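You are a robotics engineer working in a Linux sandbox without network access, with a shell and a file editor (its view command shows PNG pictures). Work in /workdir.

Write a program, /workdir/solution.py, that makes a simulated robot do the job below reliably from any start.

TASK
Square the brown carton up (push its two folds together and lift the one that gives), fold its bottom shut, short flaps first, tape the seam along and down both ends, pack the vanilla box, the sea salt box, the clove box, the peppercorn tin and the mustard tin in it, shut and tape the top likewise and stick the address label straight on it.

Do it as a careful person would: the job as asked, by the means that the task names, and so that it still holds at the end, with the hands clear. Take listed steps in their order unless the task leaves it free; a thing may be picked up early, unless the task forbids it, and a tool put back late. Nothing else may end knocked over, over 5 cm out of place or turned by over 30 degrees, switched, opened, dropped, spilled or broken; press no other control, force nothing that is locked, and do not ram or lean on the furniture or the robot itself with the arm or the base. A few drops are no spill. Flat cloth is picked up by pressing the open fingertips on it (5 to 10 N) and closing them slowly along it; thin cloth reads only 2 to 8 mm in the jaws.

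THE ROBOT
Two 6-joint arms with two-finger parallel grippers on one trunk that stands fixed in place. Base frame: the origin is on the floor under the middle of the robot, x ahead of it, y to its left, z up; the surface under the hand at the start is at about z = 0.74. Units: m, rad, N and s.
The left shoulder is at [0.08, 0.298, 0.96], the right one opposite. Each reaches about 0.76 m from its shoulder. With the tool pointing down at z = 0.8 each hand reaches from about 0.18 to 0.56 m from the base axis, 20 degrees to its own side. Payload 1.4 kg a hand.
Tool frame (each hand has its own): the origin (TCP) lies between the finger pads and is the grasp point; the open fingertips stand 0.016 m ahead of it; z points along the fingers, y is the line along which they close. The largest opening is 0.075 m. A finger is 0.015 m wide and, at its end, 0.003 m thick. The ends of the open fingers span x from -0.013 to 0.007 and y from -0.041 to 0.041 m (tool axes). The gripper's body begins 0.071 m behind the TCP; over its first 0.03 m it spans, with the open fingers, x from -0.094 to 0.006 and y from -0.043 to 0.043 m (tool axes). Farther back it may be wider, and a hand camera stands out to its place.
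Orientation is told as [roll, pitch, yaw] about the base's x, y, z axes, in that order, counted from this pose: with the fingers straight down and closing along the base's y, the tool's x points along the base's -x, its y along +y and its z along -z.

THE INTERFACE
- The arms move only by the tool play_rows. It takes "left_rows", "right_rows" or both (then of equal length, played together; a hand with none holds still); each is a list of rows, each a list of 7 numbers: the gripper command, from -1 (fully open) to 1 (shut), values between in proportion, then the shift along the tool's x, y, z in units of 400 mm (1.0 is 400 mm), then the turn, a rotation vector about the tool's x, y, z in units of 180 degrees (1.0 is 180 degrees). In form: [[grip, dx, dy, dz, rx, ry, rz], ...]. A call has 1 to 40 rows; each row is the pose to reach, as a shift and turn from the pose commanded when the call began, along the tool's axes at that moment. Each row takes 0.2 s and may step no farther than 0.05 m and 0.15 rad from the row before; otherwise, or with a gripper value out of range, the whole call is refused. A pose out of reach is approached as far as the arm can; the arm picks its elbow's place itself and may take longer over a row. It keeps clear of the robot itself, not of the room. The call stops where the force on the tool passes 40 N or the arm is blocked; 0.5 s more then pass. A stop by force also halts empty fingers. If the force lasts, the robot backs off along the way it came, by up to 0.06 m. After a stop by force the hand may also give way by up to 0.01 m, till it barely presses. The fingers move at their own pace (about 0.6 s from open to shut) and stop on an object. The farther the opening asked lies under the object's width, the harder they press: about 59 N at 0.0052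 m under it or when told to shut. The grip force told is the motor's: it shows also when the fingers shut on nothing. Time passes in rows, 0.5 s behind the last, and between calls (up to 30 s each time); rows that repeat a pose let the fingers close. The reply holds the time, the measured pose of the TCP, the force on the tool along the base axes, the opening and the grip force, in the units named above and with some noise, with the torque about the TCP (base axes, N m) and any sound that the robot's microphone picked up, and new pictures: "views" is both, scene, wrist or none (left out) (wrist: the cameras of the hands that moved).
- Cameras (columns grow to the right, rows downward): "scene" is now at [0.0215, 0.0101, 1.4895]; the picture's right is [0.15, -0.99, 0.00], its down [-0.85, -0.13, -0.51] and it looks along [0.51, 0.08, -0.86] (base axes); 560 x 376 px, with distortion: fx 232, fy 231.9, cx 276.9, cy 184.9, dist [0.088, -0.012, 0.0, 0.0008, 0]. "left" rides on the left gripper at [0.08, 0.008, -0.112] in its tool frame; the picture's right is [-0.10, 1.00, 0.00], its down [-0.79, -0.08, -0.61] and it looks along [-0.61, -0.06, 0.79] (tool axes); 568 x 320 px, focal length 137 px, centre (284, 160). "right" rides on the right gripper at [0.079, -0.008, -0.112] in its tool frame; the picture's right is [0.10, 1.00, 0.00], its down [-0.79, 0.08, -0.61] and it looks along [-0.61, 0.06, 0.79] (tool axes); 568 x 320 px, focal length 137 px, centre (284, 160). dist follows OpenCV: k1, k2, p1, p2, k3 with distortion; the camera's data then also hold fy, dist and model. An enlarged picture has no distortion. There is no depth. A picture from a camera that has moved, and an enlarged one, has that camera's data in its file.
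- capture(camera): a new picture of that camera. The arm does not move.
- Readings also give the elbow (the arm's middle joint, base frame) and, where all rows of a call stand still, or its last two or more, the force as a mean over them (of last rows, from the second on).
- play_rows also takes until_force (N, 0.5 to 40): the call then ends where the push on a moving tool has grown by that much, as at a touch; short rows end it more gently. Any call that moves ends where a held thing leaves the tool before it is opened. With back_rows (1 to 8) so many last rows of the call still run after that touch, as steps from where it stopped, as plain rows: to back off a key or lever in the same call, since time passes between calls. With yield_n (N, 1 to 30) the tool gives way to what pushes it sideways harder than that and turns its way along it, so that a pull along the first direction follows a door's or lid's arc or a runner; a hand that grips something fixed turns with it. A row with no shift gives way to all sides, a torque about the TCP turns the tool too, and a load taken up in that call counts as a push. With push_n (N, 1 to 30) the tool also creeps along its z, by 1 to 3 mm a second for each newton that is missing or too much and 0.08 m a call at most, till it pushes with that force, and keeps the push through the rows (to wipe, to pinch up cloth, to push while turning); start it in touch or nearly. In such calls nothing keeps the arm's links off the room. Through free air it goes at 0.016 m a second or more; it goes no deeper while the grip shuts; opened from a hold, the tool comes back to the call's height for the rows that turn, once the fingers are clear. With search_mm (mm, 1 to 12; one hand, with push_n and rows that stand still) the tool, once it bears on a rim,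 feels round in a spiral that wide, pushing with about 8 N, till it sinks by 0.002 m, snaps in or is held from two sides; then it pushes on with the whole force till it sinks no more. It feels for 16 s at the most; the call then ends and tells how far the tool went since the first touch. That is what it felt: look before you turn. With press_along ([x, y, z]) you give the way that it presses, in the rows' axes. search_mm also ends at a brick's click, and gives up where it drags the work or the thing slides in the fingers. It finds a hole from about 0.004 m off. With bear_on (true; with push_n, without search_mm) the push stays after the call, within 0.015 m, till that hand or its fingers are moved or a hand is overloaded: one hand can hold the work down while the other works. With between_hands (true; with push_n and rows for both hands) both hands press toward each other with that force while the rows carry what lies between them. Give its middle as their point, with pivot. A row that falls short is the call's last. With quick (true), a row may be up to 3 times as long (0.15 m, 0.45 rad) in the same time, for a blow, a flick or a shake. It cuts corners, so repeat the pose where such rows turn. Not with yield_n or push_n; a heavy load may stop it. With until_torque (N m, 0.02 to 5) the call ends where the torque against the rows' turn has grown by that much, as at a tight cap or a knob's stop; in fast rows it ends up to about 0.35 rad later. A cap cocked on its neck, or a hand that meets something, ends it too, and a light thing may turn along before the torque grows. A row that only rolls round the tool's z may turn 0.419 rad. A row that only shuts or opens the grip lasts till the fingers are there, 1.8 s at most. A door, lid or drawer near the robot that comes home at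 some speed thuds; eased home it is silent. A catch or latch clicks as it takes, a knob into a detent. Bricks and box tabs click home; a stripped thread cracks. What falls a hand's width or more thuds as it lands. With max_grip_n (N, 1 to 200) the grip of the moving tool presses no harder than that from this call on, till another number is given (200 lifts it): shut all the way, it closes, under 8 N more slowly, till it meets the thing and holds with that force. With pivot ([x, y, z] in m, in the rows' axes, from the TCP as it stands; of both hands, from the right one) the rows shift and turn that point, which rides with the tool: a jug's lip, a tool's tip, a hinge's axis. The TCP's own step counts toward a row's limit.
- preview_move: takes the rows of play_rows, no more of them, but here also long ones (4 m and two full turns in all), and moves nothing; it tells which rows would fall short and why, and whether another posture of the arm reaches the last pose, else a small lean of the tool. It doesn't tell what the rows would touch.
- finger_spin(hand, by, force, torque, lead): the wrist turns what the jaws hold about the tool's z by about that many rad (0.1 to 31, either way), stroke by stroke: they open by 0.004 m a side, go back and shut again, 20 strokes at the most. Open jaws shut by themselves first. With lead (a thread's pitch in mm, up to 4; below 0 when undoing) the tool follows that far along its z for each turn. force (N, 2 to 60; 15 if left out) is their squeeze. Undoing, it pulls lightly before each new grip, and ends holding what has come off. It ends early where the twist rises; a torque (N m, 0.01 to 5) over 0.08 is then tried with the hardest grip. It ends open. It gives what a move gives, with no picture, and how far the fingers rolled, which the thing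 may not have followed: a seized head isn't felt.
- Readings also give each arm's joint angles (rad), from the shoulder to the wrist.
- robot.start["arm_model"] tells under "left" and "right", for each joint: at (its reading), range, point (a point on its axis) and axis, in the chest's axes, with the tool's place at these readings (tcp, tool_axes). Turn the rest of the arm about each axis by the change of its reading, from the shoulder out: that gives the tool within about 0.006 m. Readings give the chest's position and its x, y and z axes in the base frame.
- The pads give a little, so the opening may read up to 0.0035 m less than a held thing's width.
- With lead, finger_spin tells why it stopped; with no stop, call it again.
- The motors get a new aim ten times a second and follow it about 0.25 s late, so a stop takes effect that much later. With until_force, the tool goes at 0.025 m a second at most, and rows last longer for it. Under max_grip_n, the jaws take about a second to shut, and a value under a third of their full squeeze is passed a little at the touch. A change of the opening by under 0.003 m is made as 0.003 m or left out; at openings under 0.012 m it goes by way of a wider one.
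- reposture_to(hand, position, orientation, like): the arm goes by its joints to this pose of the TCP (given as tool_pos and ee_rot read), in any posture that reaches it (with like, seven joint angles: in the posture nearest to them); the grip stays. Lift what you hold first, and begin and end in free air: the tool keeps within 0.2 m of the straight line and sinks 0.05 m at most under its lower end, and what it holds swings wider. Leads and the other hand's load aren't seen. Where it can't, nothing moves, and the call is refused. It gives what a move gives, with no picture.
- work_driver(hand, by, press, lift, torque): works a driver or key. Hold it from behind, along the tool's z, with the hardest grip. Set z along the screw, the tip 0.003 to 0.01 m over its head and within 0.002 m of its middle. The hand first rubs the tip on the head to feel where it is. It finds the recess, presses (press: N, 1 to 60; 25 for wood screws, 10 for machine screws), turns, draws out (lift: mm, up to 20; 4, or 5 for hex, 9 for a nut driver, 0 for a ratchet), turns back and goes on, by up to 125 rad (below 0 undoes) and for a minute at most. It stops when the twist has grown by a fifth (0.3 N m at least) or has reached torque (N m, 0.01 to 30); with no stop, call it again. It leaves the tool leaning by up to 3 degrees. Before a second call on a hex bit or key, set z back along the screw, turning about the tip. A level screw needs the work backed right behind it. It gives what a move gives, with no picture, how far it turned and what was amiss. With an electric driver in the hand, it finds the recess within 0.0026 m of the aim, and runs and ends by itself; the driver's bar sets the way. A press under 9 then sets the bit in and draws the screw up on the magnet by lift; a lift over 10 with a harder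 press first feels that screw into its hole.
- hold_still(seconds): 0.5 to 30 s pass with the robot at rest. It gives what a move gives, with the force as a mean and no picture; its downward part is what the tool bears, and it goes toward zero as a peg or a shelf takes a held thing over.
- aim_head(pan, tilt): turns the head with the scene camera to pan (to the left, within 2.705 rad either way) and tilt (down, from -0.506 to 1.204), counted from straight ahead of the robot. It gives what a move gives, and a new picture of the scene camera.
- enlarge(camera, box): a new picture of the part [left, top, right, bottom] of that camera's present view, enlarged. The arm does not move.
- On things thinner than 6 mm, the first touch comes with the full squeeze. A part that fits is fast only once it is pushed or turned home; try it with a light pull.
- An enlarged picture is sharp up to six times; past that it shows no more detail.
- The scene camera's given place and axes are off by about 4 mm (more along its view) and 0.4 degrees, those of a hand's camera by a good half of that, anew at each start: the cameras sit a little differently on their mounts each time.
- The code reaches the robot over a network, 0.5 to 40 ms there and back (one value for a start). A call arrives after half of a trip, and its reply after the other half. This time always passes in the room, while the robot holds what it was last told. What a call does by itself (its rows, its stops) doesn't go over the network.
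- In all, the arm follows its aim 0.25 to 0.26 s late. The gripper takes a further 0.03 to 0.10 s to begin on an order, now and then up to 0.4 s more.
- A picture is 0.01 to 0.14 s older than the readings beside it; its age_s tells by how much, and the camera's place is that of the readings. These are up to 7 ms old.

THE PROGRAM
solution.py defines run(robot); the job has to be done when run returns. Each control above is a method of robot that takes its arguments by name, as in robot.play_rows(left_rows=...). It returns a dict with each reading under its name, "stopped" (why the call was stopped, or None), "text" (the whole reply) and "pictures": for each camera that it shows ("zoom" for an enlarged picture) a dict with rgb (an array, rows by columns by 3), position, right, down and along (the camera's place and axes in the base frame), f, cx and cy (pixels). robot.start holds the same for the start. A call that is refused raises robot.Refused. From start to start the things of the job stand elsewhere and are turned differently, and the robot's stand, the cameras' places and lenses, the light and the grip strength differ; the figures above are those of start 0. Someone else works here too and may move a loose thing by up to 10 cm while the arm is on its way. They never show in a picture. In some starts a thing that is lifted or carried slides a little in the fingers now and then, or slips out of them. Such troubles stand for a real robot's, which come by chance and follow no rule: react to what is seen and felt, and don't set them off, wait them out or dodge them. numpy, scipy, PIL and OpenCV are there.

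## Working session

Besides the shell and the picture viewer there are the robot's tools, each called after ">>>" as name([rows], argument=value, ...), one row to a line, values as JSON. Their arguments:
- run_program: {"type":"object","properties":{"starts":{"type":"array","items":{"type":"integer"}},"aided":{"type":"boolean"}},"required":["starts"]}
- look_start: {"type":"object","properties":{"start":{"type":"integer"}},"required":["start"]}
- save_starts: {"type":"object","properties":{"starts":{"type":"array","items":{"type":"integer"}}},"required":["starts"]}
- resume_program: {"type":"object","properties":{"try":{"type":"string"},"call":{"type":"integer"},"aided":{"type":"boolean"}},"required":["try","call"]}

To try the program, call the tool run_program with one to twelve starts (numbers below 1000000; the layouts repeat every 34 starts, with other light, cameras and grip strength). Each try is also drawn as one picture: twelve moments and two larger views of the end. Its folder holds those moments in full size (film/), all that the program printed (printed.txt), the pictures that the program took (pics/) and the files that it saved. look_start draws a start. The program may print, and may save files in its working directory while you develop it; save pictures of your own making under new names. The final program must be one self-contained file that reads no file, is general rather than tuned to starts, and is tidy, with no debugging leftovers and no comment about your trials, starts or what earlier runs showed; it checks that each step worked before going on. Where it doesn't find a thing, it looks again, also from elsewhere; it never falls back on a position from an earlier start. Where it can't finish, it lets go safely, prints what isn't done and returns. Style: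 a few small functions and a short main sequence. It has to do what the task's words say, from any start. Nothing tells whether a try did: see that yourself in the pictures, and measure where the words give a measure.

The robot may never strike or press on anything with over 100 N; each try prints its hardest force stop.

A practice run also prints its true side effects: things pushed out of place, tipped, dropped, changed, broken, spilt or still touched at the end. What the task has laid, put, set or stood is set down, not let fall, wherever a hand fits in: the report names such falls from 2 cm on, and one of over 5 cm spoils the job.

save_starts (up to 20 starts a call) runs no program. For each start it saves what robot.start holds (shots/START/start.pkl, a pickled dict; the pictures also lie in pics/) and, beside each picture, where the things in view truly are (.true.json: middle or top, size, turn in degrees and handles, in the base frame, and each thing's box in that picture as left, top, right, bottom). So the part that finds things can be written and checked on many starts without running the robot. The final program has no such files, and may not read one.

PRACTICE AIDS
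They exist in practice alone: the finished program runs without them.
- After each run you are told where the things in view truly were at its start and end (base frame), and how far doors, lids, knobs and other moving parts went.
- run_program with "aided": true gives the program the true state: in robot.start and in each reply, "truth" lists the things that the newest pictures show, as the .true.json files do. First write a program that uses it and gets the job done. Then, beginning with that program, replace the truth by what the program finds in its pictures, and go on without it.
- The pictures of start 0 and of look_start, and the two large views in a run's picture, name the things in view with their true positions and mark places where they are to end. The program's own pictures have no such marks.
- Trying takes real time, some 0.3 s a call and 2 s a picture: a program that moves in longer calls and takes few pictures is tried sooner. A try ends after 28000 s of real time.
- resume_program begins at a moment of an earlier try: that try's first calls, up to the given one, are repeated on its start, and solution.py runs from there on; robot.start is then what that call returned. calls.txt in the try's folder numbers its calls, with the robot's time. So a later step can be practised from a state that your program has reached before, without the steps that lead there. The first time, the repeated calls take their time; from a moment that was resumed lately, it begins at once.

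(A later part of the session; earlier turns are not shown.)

```bash
cd /workdir; cat src/i_flaps.py; sed -n '/#2[34][0-9] /p' runs/074_start215/log.txt | cut -c1-160 | grep -v " carton \[" | head -20
```

```text
# ---------------------------------------------------------------- the flaps

FAR, LEFT, NEAR, RIGHT = range(4)


def short_wall(hand):
    return LEFT if hand.sign > 0 else RIGHT


def flap_angle(carton, wall, point):
    """How far a high flap is bent in if a point lies on its outer face."""
    hinge, inward = carton.flap(wall, 0, 0.003, 0)
    return wrap(np.arctan2((point - hinge) @ inward, (point - hinge)[2]) / DEG - 60) + 60


def spread_flaps(bench, walls, depth, seconds):
    """Bend two opposite flaps outward, one with each hand."""
    carton, routes, F = bench.carton, {}, bench.carton.frame()[1]
    for hand, wall in zip(bench.hands, walls):
        hand.tip, short = vec(0, 0, 0.016), wall == short_wall(hand)
        axes, aside = (F @ attitude(0, 25), 0) if short else (F @ attitude(-90 * hand.sign, 45), 0.028 * hand.sign * F @ Y)
        inside = carton.flap(wall, carton.high[wall], -0.028)[0] + aside
        points = [way(inside + 0.035 * Z, axes), way(inside, axes)]
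        for angle in np.linspace(carton.high[wall], -depth, 9):
            place, inward = carton.flap(wall, angle, -0.006)
            points.append(way(place + aside, axes, push=inward * np.clip(angle / 15, -3, 0)))
        freedom = (range(-30, 31, 15), (-10, 0, 10), carton.place[1]) if short else ((-10, 0, 10), (0, 4))
        routes[hand] = suited(hand, points, SHUT, fixtures(bench), *freedom)
    bench.approach({hand: dict(route[0], opening=SHUT) for hand, route in routes.items()})
    bench.move({hand: route[1:] for hand, route in routes.items()}, 0.06)
    bench.wait(seconds)
    bench.move({hand: [way(point['p'], push=np.zeros(3)) for point in route[:2:-1] + route[:1]] for hand, route in routes.items()}, 0.1)
    carton.high[list(walls)] = 4 - 0.58 * depth


def spread_short_flaps(bench):
    """Bend the short flaps outward, to let the hand in."""
    steer(bench, bench.site)
    spread_flaps(bench, (LEFT, RIGHT), 62, 10)
    if bench.see_carton(flaps=12).high[[LEFT, RIGHT]].max() > -15:
        raise Failed('the short flaps did not stay spread')


def short_flap_route(bench, hand, depth):
    """Waypoints on which a hand folds its short flap: one in front of it, then twenty to the depth."""
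    carton, wall, points = bench.carton, short_wall(hand), []
    hand.tip, first = vec(0, 0, 0.016), min(carton.high[wall], 70)
    for angle, off in [(first, 0.025), *[(angle, 0.004) for angle in np.linspace(first, depth, 20)]]:
        place, inward = carton.flap(wall, angle, off, 0.058)
        lean = np.interp(angle, [-30, 10, 90, 130, 150], [58, 45, 40, 32, 27])
        points.append(way(place, carton.frame()[1] @ attitude(-90 * hand.sign, lean), push=inward * np.clip(angle / 35, 0, 3.5)))
    return suited(hand, points, 0.03, fixtures(bench), (-10, 0, 10), (0, 5))


def fold_short_flaps(bench, depth, seconds):
    """Bend both short flaps well past level and hold them there, so that they spring back to about level.
    If they catch on the ends of the long flaps, bend those outward."""
    carton = bench.carton
    if carton.braced():
        steer(bench, bench.site)
    else:
        roll_over(bench, True)
    routes = {hand: short_flap_route(bench, hand, depth) for hand in bench.hands}
    bent = lambda: vec(*(flap_angle(carton, short_wall(hand), hand.pose()[0]) for hand in routes))
    bench.approach({hand: dict(route[0], opening=0.03) for hand, route in routes.items()})
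    bench.move({hand: route[1:13] for hand, route in routes.items()}, 0.08)
    if bent().min() < 22:
        carton.high[[LEFT, RIGHT]] += 0.6 * np.maximum(bent() - carton.high[[LEFT, RIGHT]] - 15, 0)
        bench.move({hand: [way(point['p'], point['R'], push=np.zeros(3)) for point in route[6::-2]] for hand, route in routes.items()}, 0.1)
        bench.see_carton(flaps=15)
        spread_flaps(bench, (FAR, NEAR), 24, 3)
        raise Failed('the short flaps caught on the long ones')
    bench.move({hand: route[13:-2] for hand, route in routes.items()}, 0.08)
    bench.track({hand: route[-2:] + route[-1:] for hand, route in routes.items()}, 3.0)
    reached = bent().min()
    bench.wait(seconds)
    bench.move({hand: [way(point['p'], point['R'], push=np.zeros(3)) for point in route[:8:-2]] + [way(carton.at(0, 0.07 * hand.sign, 0.15))]
                for hand, route in routes.items()}, 0.1)
    carton.high[[LEFT, RIGHT]] = 0.63 * reached - 4
    if reached < depth - 20:
        raise Failed('the short flaps did not go in')


def see_long_flaps(bench):
    """Look how far the long flaps are bent in, whatever was last done to them."""
    _, left, _, right = bench.carton.high
    doubts = [vec(far, left, near, right) for far, near in ((0, 0), (15, 0), (15, 15), (54, 0), (54, 25), (54, 54))]
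    return bench.see_carton(flaps=8, doubts=doubts).high[[FAR, NEAR]]


def long_flap_route(bench, hand):
    """Waypoints on which a hand folds its long flap: one in front of it, then one every 8.5 degrees from 5 to 90.
    It pushes level while the carton stands on its flaps, and well downward once it stands on its bottom."""
    carton, points, firm = bench.carton, [], bench.carton.low.min() > 60
    hand.tip, wall = FINGERTIP, FAR if hand is bench.left else NEAR
    opening = SHUT if wall == FAR else OPEN
    for i, angle in enumerate([min(carton.high[wall], 0), *np.linspace(5, 90, 11)]):
        off = 0.03 if i == 0 else np.interp(angle, [0, 45, 90], [0.008, 0.004, 0.002]) if wall == FAR else 0.003
        place, inward = carton.flap(wall, angle, off, np.interp(angle, [0, 30, 90], [0.062, 0.064, 0.056]) + firm * (0.003 if wall == FAR else -0.005))
        push = 1.1 * carton.flap(wall, min(angle + 25, 90), 0)[1] if firm else inward * vec(1, 1, min(1, angle / 60))
        if wall == FAR:
            axes = attitude(-87, 59 + firm * np.interp(angle, [50, 90], [13, 0]))
        else:
            axes = carton.frame()[1] @ attitude(0, np.interp(angle, [10, 55], [48, 60]))
        points.append(way(place, axes, push=np.clip(angle / 4, 0, 5) * push, opening=opening))
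    return suited(hand, points, opening, fixtures(bench), range(-12, 13, 6) if wall == FAR else [0], range(-10, 11, 5))


def pressed_shut(bench, hand, force):
    """Press a long flap down, and feel that it lies level."""
    bench.move({hand: way(push=-force * Z)})
    if hand.pose()[0][2] > bench.carton.at(0, 0, HEIGHT / 2 + 0.016)[2] or hand.lag() > 0.03:
        raise Failed('a long flap did not close')
    bench.carton.high[FAR if hand is bench.left else NEAR] = 54


def fold_together(bench, routes):
    """Fold both long flaps at once, which does not push the carton sideways."""
    bench.approach({hand: route[0] for hand, route in routes.items()})
    bench.track({hand: route[1:] for hand, route in routes.items()}, give_up=0.03)
    bench.move({hand: way(push=-6.5 * Z) for hand in routes})


def cover_short_flaps(bench, routes):
    """Fold the far flap halfway while the open right hand keeps the short flaps down, and follow the carton if it slides.
    That hand goes down nearly upright to pass the near flap's edge, and then leans back from the left one."""
    (left, right), carton = bench.hands, bench.carton
    F, far = carton.frame()[1], routes[left]
    over = lambda z, lean, force=0, x=-0.032: way(carton.at(x, 0, 0.05 + z), F @ attitude(0, lean), push=-force * Z)
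    plug = suited(right, [over(0.06, 14), over(0.018, 14), over(-0.012, 14, 5), over(-0.012, 14, 5), over(-0.012, 27, 5),
                          over(0.02, 27), over(0.04, 27), over(0.1, 27, x=-0.05)], OPEN, fixtures(bench), [0], (0, 3, 6))
    bench.approach({right: dict(plug[0], opening=OPEN), left: far[0]})
    bench.move({right: plug[1]}, 0.06)
    bench.track({right: plug[2:5]}, 6.0, np.diag([0, 0, 1.0]))
    if right.pose()[0][2] > plug[4]['p'][2] + 0.011:
        raise Failed('the short flaps do not go down')
    bench.track({left: far[1:8]}, 6.0, np.diag([1.0, 1, 0]), 0.03)
    for _ in range(3):
        if left.pose()[0][2] > far[7]['p'][2] + 0.001:
            carton.place = carton.place - 0.008 * F @ X
            for point in plug + far + routes[right]:
                point['p'] = point['p'] - 0.008 * F @ X
            bench.move({left: way(far[7]['p'], push=left.push - F @ X), right: way(plug[4]['p'])})
    bench.move({left: way(left.pose()[0], push=F @ vec(-2.5, 0, -5))})
    bench.move({right: plug[5:] + [way(carton.at(-0.11, 0, 0.16), routes[right][0]['R']), routes[right][0]]}, 0.09)
    bench.settle(right)


def fold_in_turn(bench, routes):
    """Fold the far flap, and then the near one while the left hand holds the carton down."""
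    (left, right), covered = bench.hands, bench.carton.high[FAR] > 40
    if covered:
        bench.approach({hand: route[0] for hand, route in routes.items()})
    else:
        cover_short_flaps(bench, routes)
    bench.track({left: routes[left][1 if covered else 8:]}, give_up=0.03)
    pressed_shut(bench, left, 11)
    bench.track({right: routes[right][1:]}, give_up=0.03)


def fold_long_flaps(bench):
    """Fold both long flaps over the short ones, and hold them till their creases have set."""
    carton = steer(bench, bench.slant)
    routes = {hand: long_flap_route(bench, hand) for hand in bench.hands[::-1]}
    try:
        (fold_in_turn if carton.low.min() > 60 else fold_together)(bench, routes)
        for hand in routes:
            pressed_shut(bench, hand, 6.5)
        bench.wait(30)
    finally:
        bench.move({hand: [way(hand.pose()[0], push=np.zeros(3))] + [way(point['p']) for point in route[-2:5:-2] if point['p'][2] > hand.pose()[0][2]]
                    + [way(carton.at(0.07 * hand.sign, 0, 0.15))] for hand, route in routes.items()}, 0.1)
        angles = see_long_flaps(bench)
    if angles.min() < 35:
        raise Failed('the long flaps sprang open')


def shut_flaps(bench, depth, seconds):
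    """Fold the short flaps, unless the long ones already stand over them, and then the long ones."""
    if bench.carton.high[[FAR, NEAR]].max() < 10:
        fold_short_flaps(bench, depth, seconds)
    fold_long_flaps(bench)
   #232 610s end lay_gun TRUE[0.457 0.016 0.866] y61.1 up-z tilt0 sh91.9 bot 90,92,90,93 top ?,?,1,?
  #237 620s end tape_seam TRUE[0.457 0.016 0.866] y61.1 up-z tilt0 sh91.9 bot 90,92,90,93 top 1,-0,?,?
 #237 620s end tape_carton TRUE[0.457 0.016 0.866] y61.1 up-z tilt0 sh91.9 bot 90,92,90,93 top 1,-0,?,?
#237 620s pack_goods
 #237 620s steer [0.39 0.   0.  ]
  #238 620s spin [ 0.431  0.008 38.   ] .
   #243 631s STOP stopped in row 6 (right hand): the arm was blocked (hand on something outside); the commanded pose is now the measured one
   #243 631s FAILED spin stopped in row 6 (right hand): the arm was blocked (hand on something outside); the commanded pose is now the measured one
   #243 631s end spin TRUE[0.437 0.009 0.866] y38.2 up-z tilt0 sh91.9 bot 90,92,90,93 top 0,?,1,?
  #243 631s FAILED steer stopped in row 6 (right hand): the arm was blocked (hand on something outside); the commanded pose is now the measured one
  #243 631s end steer TRUE[0.437 0.009 0.866] y38.2 up-z tilt0 sh91.9 bot 90,92,90,93 top 0,?,1,?
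 #243 631s Trying again: stopped in row 6 (right hand): the arm was blocked (hand on something outside); the commanded pose is now the measured one
 #243 631s let_go False
  #248 640s end let_go TRUE[0.437 0.009 0.866] y38.3 up-z tilt0 sh91.9 bot 90,92,90,93 top ?,-0,?,?
 #248 640s steer [0.39 0.   0.  ]
  #249 640s spin [ 0.39   0.    -5.683] .
```

```bash
cd /workdir && grep -n "snap" dry.py src/*.py && wc -l solution.py && tail -60 solution.py
```

```text
dry.py:30:        b.heard+='heard: rip snap\n'
src/j_tape.py:156:            return 'snap' not in bench.sounds()
src/j_tape.py:199:        if 'snap' not in bench.sounds():
src/j_tape.py:203:    if 'snap' not in bench.sounds():
src/z_dev.py:23:                if l.startswith('heard'): log(l[:100], loud=('rip' not in l and 'snap' not in l))
2219 solution.py
    insist(bench, survey)
    insist(bench, calibrate, np.random.default_rng(0), iter((0.66, 0.62, 0.55, 0.5, 0.4)))
    choose_site(bench)
    choose_slant(bench)
    choose_gun_rest(bench)
    make_room(bench, squaring_zone(bench))


def square_carton(bench):
    insist(bench, square_up, itertools.cycle(((18, 0.007), (20, 0.005), (22, 0.009), (25, 0.005))))
    insist(bench, roll_over, True)


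def shut_bottom(bench):
    insist(bench, shut_flaps, 150, 60)


def tape_carton(bench):
    insist(bench, tape_seam)


def pack_goods(bench):
    insist(bench, steer, bench.site)
    insist(bench, roll_over, False)
    insist(bench, roll_over, True)
    insist(bench, spread_short_flaps)
    for thing in bench.items:
        insist(bench, pack, thing)


def shut_top(bench):
    insist(bench, shut_flaps, 132, 30)


def put_gun_back(bench):
    insist(bench, carry_gun, bench.gun, bench.gun_home)


def label_carton(bench):
    insist(bench, steer, choose_labelling_place(bench))
    stick_label(bench, insist(bench, fetch_label, bench.label))


STEPS = [('looking over the table', prepare), ('squaring the carton', square_carton), ('shutting its bottom', shut_bottom),
         ('taping its bottom', tape_carton), ('packing it', pack_goods), ('shutting its top', shut_top), ('taping its top', tape_carton),
         ('putting the tape gun back', put_gun_back), ('sticking the label on', label_carton)]


def run(robot):
    bench, steps = Bench(robot), list(STEPS)
    try:
        while steps:
            steps[0][1](bench)
            steps.pop(0)
    except (Failed, robot.Refused) as trouble:
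        print('Stopped: %s. Not done: %s.' % (trouble, ', '.join(name for name, _ in steps)))
    try:
        let_go(bench)
    except (Failed, robot.Refused) as trouble:
        print('The hands are not clear: %s.' % trouble)
```

```bash
cd /workdir && cat src/j_tape.py
```

```text
# ---------------------------------------------------------------- the tape

GUN_MASS, GUN_CENTRE, ROLLER = 0.5, vec(0.02, -0.005, 0.029), vec(0.1415, -0.0505, 0.029)
GUN_SPHERES = np.array([[*vec(0.035, 0.009, 0.029) + rz(a) @ (0.03 * X), 0.028] for a in range(0, 360, 60)] + [[0.1, -0.035, 0.029, 0.028]]
                       + [[0.1415, -0.0505, z, 0.013] for z in (0.013, 0.045)] + [[u, -0.0173, 0.029, 0.016] for u in (-0.14, -0.11, -0.03)])
TAPING = vec(-0.052, -0.0173, 0.025), attitude(0, 8, 180)
HUB = drum(upright(0.035, 0.009, (0.07, 0.07, 0.0004), 0.0548))


def carrying(lean):
    return vec(-0.07, -0.0173, 0.025), attitude(0, lean)


def hold_gun(hand, hold, point=np.zeros(3), lifted=False):
    """Let a point of the gun be the hand's tip; hold is the tool's place and axes in the gun's frame."""
    place, axes = hold
    hand.tip, hand.centre, hand.mass = (point - place) @ axes, (GUN_CENTRE - place) @ axes, GUN_MASS * lifted
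    hand.load = np.column_stack([(GUN_SPHERES[:, :3] - place) @ axes, GUN_SPHERES[:, 3]])[:len(GUN_SPHERES) * lifted]


def rate_gun(bench, hold, places, lift):
    hold_gun(bench.right, hold)
    origins = (places * vec(1, 1, 0) + TABLE * Z)[:, None] + np.outer((0, lift), Z)
    return rate(bench.right, origins, (rz(places[:, 2]) @ hold[1])[:, None], 0.06, bench.boxes(bench.gun, bench.carton, *bench.items))


def choose_gun_rest(bench):
    """Choose where the gun is laid between the grip that fetches it and the one that tapes with it."""
    places = grid(np.arange(0.3, 0.53, 0.02), np.arange(-0.58, -0.27, 0.02), range(40, 101, 10))
    centres = (places * vec(1, 1, 0) + TABLE * Z)[:, None] + GUN_SPHERES[:, :3] @ np.swapaxes(rz(places[:, 2]), 1, 2)
    room = np.min([distance(centres, box) - GUN_SPHERES[:, 3] for box in bench.label.boxes() + [site_zone(bench)]], (0, 2))
    score = rate_gun(bench, TAPING, places, 0.12) + np.minimum(rate_gun(bench, carrying(26), places, 0.07), 2)
    score += 150 * np.minimum(room - 0.025, 0) + 150 * np.minimum(bench.inside(centres[:, :7]).min(1) - 0.025, 0)
    bench.gun_rest = places[(score - 3 * np.linalg.norm((places - bench.gun.place)[:, :2], axis=1)).argmax()]


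def roller(carton, hold, y, z, tilt, along=0.0, up=0.0):
    """A waypoint for the gun's roller, from the middle of the seam, with the gun tilted back and pushing along the seam and up."""
    F = carton.frame()[1]
    return way(carton.at(0, y, 0.054 + z), F @ rx(-tilt) @ ry(90) @ rx(180) @ hold[1], push=F @ vec(0, along, up))


def rolling(bench):
    return lambda *station: roller(bench.carton, bench.held[bench.right], *station)


def choose_slant(bench):
    """Choose where the carton stands for the long flaps and the tape, so that the gun gets down both of its ends."""
    places = bench.site * vec(1, 1, 0) + grid(np.arange(-0.01, 0.08, 0.015), np.arange(-0.09, 0.03, 0.015), range(59, 75, 3))
    stations = (-0.135, -0.05, 3), (-0.15, 0.06, 8), (-0.02, 0.012, 0), (0.102, 0.012, 25), (0.13, 0, 55), (0.1205, -0.052, 55), (0.15, -0.04, 30)
    hold_gun(bench.right, TAPING, ROLLER, True)
    score = np.zeros(len(places))
    for low in (0.0, 90.0):
        paths = [[roller(bench.carton.but(place=place, standing=True, low=np.full(4, low)), TAPING, *station) for station in stations] for place in places]
        score += rate(bench.right, *(np.array([[point[k] for point in path] for path in paths]) for k in 'pR'), 0.022, bench.boxes(bench.gun, bench.carton, *bench.items))
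    hold_gun(bench.right, TAPING)
    score += 100 * np.minimum(bench.inside(places) - 0.125, 0) - (((places - vec(0.465, 0, 65)) / vec(0.07, 0.07, 12)) ** 2).sum(1)
    score += 100 * np.minimum(np.min([distance(places * vec(1, 1, 0) + 0.8 * Z, box) for box in bench.label.boxes()], 0) - 0.18, 0)
    bench.slant = places[score.argmax()]


def see_hold(bench, *spread):
    """Correct the hold on the gun by how its hub shows to the hand's camera, and tell whether it will do for taping.
    spread is how far the gun may have slid along its axes and pivoted between the fingers."""
    hand, (place, axes) = bench.right, bench.held[bench.right]
    view, (p, R) = bench.glance(hand), forward(hand.base, hand.q)[:2]
    model = lambda n: [(view, [p + (HUB - place - n[:3]) @ ry(n[3]) @ axes @ R.T])]
    numbers, met = match(model, [view.colour(2, 14, 0.3).astype(np.float32)], np.zeros(4), vec(*spread), (0.025, *CLOSING_IN, 0.002))
    if met[0] > 0.6:
        place, axes = bench.held[hand] = place + numbers[:3], ry(numbers[3]) @ axes
    return met[0] > 0.6 and np.linalg.norm(place - TAPING[0]) < 0.02 and np.linalg.norm(rotvec(axes @ TAPING[1].T)) < 7 * DEG


def take_gun(bench, hold, lift):
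    """Grip the gun by its handle and lift it."""
    hand, gun = bench.right, bench.gun
    hold_gun(hand, hold)
    bench.approach({hand: way(gun.at(0, 0, 0.07), gun.frame()[1] @ hold[1], opening=0.06)})
    if not bench.sight(hand, gun):
        raise Failed('the tape gun is not where it was')
    bench.move({hand: [way(gun.at(0, 0, 0.04), gun.frame()[1] @ hold[1]), way(gun.at(0, 0, 0))]}, 0.08)
    if hand.lag() < 0.014:
        bench.move({hand: way(opening=SHUT, rows=5)}, max_grip_n=200)
    if abs(hand.width - 0.021) > 0.005:
        bench.move({hand: [way(opening=0.06, rows=3), way(gun.at(0, 0, 0.07))]}, 0.1)
        raise Failed('the hand did not get the tape gun')
    hold_gun(hand, hold, lifted=True)
    bench.held[hand], bench.gun_home = hold, gun.place if bench.gun_home is None else bench.gun_home
    if hold is TAPING:
        see_hold(bench, 0.005, 0.003, 0.005, 0.01)
    bench.move({hand: way(gun.at(0, 0, lift))}, 0.08)


def lay_gun(bench, place, lift):
    """Lay the gun down at a place."""
    hand, gun, hold = bench.right, bench.gun, bench.held[bench.right]
    origin, R = gun.frame(place)
    hold_gun(hand, hold, lifted=True)
    bench.travel(hand, way(origin + lift * Z, R @ hold[1]), bench.boxes(gun), 0.12)
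    bench.settle(hand)
    bench.move({hand: way(origin + 0.006 * Z)}, 0.08)
    hold_gun(hand, hold)
    gun.place = place
    del bench.held[hand]
    bench.move({hand: [way(origin, rows=3), way(opening=0.06, rows=4), way(origin + 0.08 * Z)]}, 0.1)


def carry_gun(bench, gun, place):
    """Move the gun to another place on the table, and see that it lies there."""
    for _ in range(3):
        if (np.abs(wrap(gun.place - place)) < vec(0.015, 0.015, 8)).all():
            return
        hold = carrying(max(range(10, 51, 8), key=lambda lean: rate_gun(bench, carrying(lean), np.array([gun.place, place]), 0.07).min() - lean / 60))
        take_gun(bench, hold, 0.07)
        lay_gun(bench, place, 0.07)
        if not bench.sight(bench.right, gun):
            raise Failed('the tape gun does not lie where it was put')


def hold_flaps(bench, x, y, axes, opening, force):
    """Press on the long flaps with the left hand."""
    hand, carton = bench.left, bench.carton
    hand.tip = vec(0, 0, 0.016)
    above, down = suited(hand, [way(carton.at(x, y, z), axes) for z in (0.12 if x == 0 else 0.08, 0.056)], opening, fixtures(bench), (-10, 0, 10), (-5, 0, 5, 10)[:4 if x else 2])
    bench.approach({hand: dict(above, opening=opening)})
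    bench.move({hand: [dict(down, push=-0.6 * force * Z * (x == 0)), way(push=-force * Z)]}, 0.05)
    if hand.pose()[0][2] > down['p'][2] + 0.012:
        raise Failed('the long flaps do not stay down')


def lift_off(bench, hand):
    bench.move({hand: [way(hand.pose()[0], push=np.zeros(3)), way(hand.pose()[0] + 0.04 * Z)]}, 0.06)


def bracing(bench, along, force):
    """A waypoint for the left hand where it is, pushing along the seam and down."""
    return way(push=bench.carton.frame()[1] @ vec(0, along, -force))


def round_edge(bench):
    """Press the tape's end to the far end wall, and roll it up that wall and, without leaving the card, over its edge.
    Tells whether the tape came over the edge in one piece."""
    (left, right), carton, at = bench.hands, bench.carton, rolling(bench)
    along = lambda: (right.pose()[0] - carton.at(0, 0, 0)) @ carton.frame()[1] @ Y
    bench.move({right: [at(-0.137, -0.048, 3), at(-0.1205, -0.048, 3)]}, 0.04)
    bench.move({right: [at(-0.1205, -0.048, 3, 8.5), way(rows=3), at(-0.1205, -0.03, 3, 8.5), at(-0.1205, -0.012, 3, 4)], left: bracing(bench, -4, 16)}, 0.04)
    carton.place = carton.place + rz(carton.place[2]) @ Y * max(along() + 0.114, 0)
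    wall = along()
    for z in np.arange(-0.002, 0.045, 0.006):
        bench.move({right: at(-0.1205, z, 3, 4)}, 0.04)
        if along() > wall + 0.003:
            y, bench.heard = max(along(), -0.09), ''
            bench.move({right: [at(y, z + 0.003, 0, 1), at(y, 0.012, 0, 0, -4), way(rows=2)], left: bracing(bench, 0, 12)}, 0.04)
            return 'snap' not in bench.sounds()
    raise Failed('the roller did not get over the edge')


def start_strip(bench, gun):
    """Lay the tape up the far end wall and along half of the seam; the top also tells how far the gun has slid in the fingers.
    Tells whether the strip is whole."""
    right, at = bench.right, rolling(bench)
    if right not in bench.held:
        carry_gun(bench, gun, bench.gun_rest)
        take_gun(bench, TAPING, 0.12)
    hold_gun(right, bench.held[right], ROLLER, True)
    above = at(-0.135, 0.06, 8)
    bench.travel(right, above, bench.boxes(gun), 0.12)
    bench.move({right: [at(-0.137, 0.04, 6), way(rows=2)]}, 0.06)
    if not see_hold(bench, 0.01, 0.0005, 0.0005, 10):
        bench.move({right: above}, 0.06)
        lay_gun(bench, bench.gun_rest, 0.12)
        raise Failed('the tape gun has slipped in the fingers')
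    hold_gun(right, bench.held[right], ROLLER, True)
    bench.move({right: [at(-0.138, 0.025, 4), way(rows=2)]}, 0.06)
    bench.settle(right)
    whole = round_edge(bench)
    right.tip = right.tip + ((right.pose()[0] - right.pose(right.goal)[0])[2] + 0.001) * X @ bench.held[right][1]
    bench.heard = ''
    bench.move({right: [way(push=-7 * Z), at(-0.02, 0.012, 0, 0, -7)]}, 0.04)
    if 'rip' not in bench.sounds():
        bench.move({right: at(-0.02, 0.06, 0)}, 0.05)
        raise Failed('the tape did not stick')
    return whole


def finish_strip(bench):
    """Roll the tape along the rest of the seam and down the near end wall, and cut it by tilting the gun."""
    (left, right), at = bench.hands, rolling(bench)
    bench.move({right: [at(0.05, 0.012, 5, 0, -7), at(0.102, 0.012, 25, 0, -7), at(0.105, 0.012, 25), at(0.128, 0.012, 45), at(0.131, -0.02, 55)]}, 0.04)
    if right.lag() > 0.008:
        bench.move({right: at(0.131, -0.02, 55)})
        bench.settle(right)
    bench.move({right: [at(0.1205, -0.02, 55), at(0.1205, -0.02, 55, -8)], left: [way(), bracing(bench, 4.5, 18)]}, 0.03)
    bench.heard = ''
    bench.move({right: at(0.1205, -0.052, 55, -8, -1.5)}, 0.04)
    for tilt in (45, 38, 30, 22, 14):
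        if 'snap' not in bench.sounds():
            bench.move({right: at(0.1205, -0.052, tilt, -8, -1.5)}, 0.03)
    bench.move({right: [way(push=np.zeros(3)), at(0.15, -0.04, 30)], left: bracing(bench, 0, 10)}, 0.04)
    bench.move({right: [at(0.15, 0.05, 20), at(-0.1, 0.08, 10)]}, 0.1)
    if 'snap' not in bench.sounds():
        raise Failed('the tape was not cut')


def taped(bench):
    """Whether the tape's deeper colour shows all along the seam and well down the near end."""
    carton = bench.carton
    view, top = bench.close_up(carton), HEIGHT / 2 + BOARD
    line = [(y, top) for y in np.linspace(-0.09, 0.095, 12)] + [(LENGTH / 2 + BOARD, top - down) for down in (0.018, 0.026, 0.034)]
    depth = cv2.cvtColor(cv2.GaussianBlur(view.rgb, (0, 0), 1.5), cv2.COLOR_RGB2HSV)[..., 1]
    across = view.sample(depth, view.project(np.array([[carton.at(x, y, z) for x in (-0.055, 0.055, -0.008, 0.008)] for y, z in line])))
    return (across[:, 2:].max(1) - across[:, :2].min(1) > 0.13).all()


def tape_seam(bench):
    """Tape the seam between the long flaps, and down both ends."""
    left = bench.left
    insist(bench, carry_gun, bench.gun, bench.gun_rest)
    see_long_flaps(bench)
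    carton = steer(bench, bench.slant)
    hold_flaps(bench, 0, 0.06, carton.frame()[1] @ attitude(-90, 37), 0.05, 12)
    carton.high[:] = 90
    whole = insist(bench, start_strip, bench.gun, keep=True)
    bench.move({left: [way(push=np.zeros(3)), way(carton.at(0, 0.08, 0.084))]}, 0.05)
    hold_flaps(bench, 0.053, 0.03, attitude(-92, 68), 0.02, 14)
    finish_strip(bench)
    lay_gun(bench, bench.gun_rest, 0.12)
    lift_off(bench, left)
    bench.see_carton(flaps=0.01)
    if not (whole and taped(bench)):
        raise Failed('the tape does not cover the seam')
```

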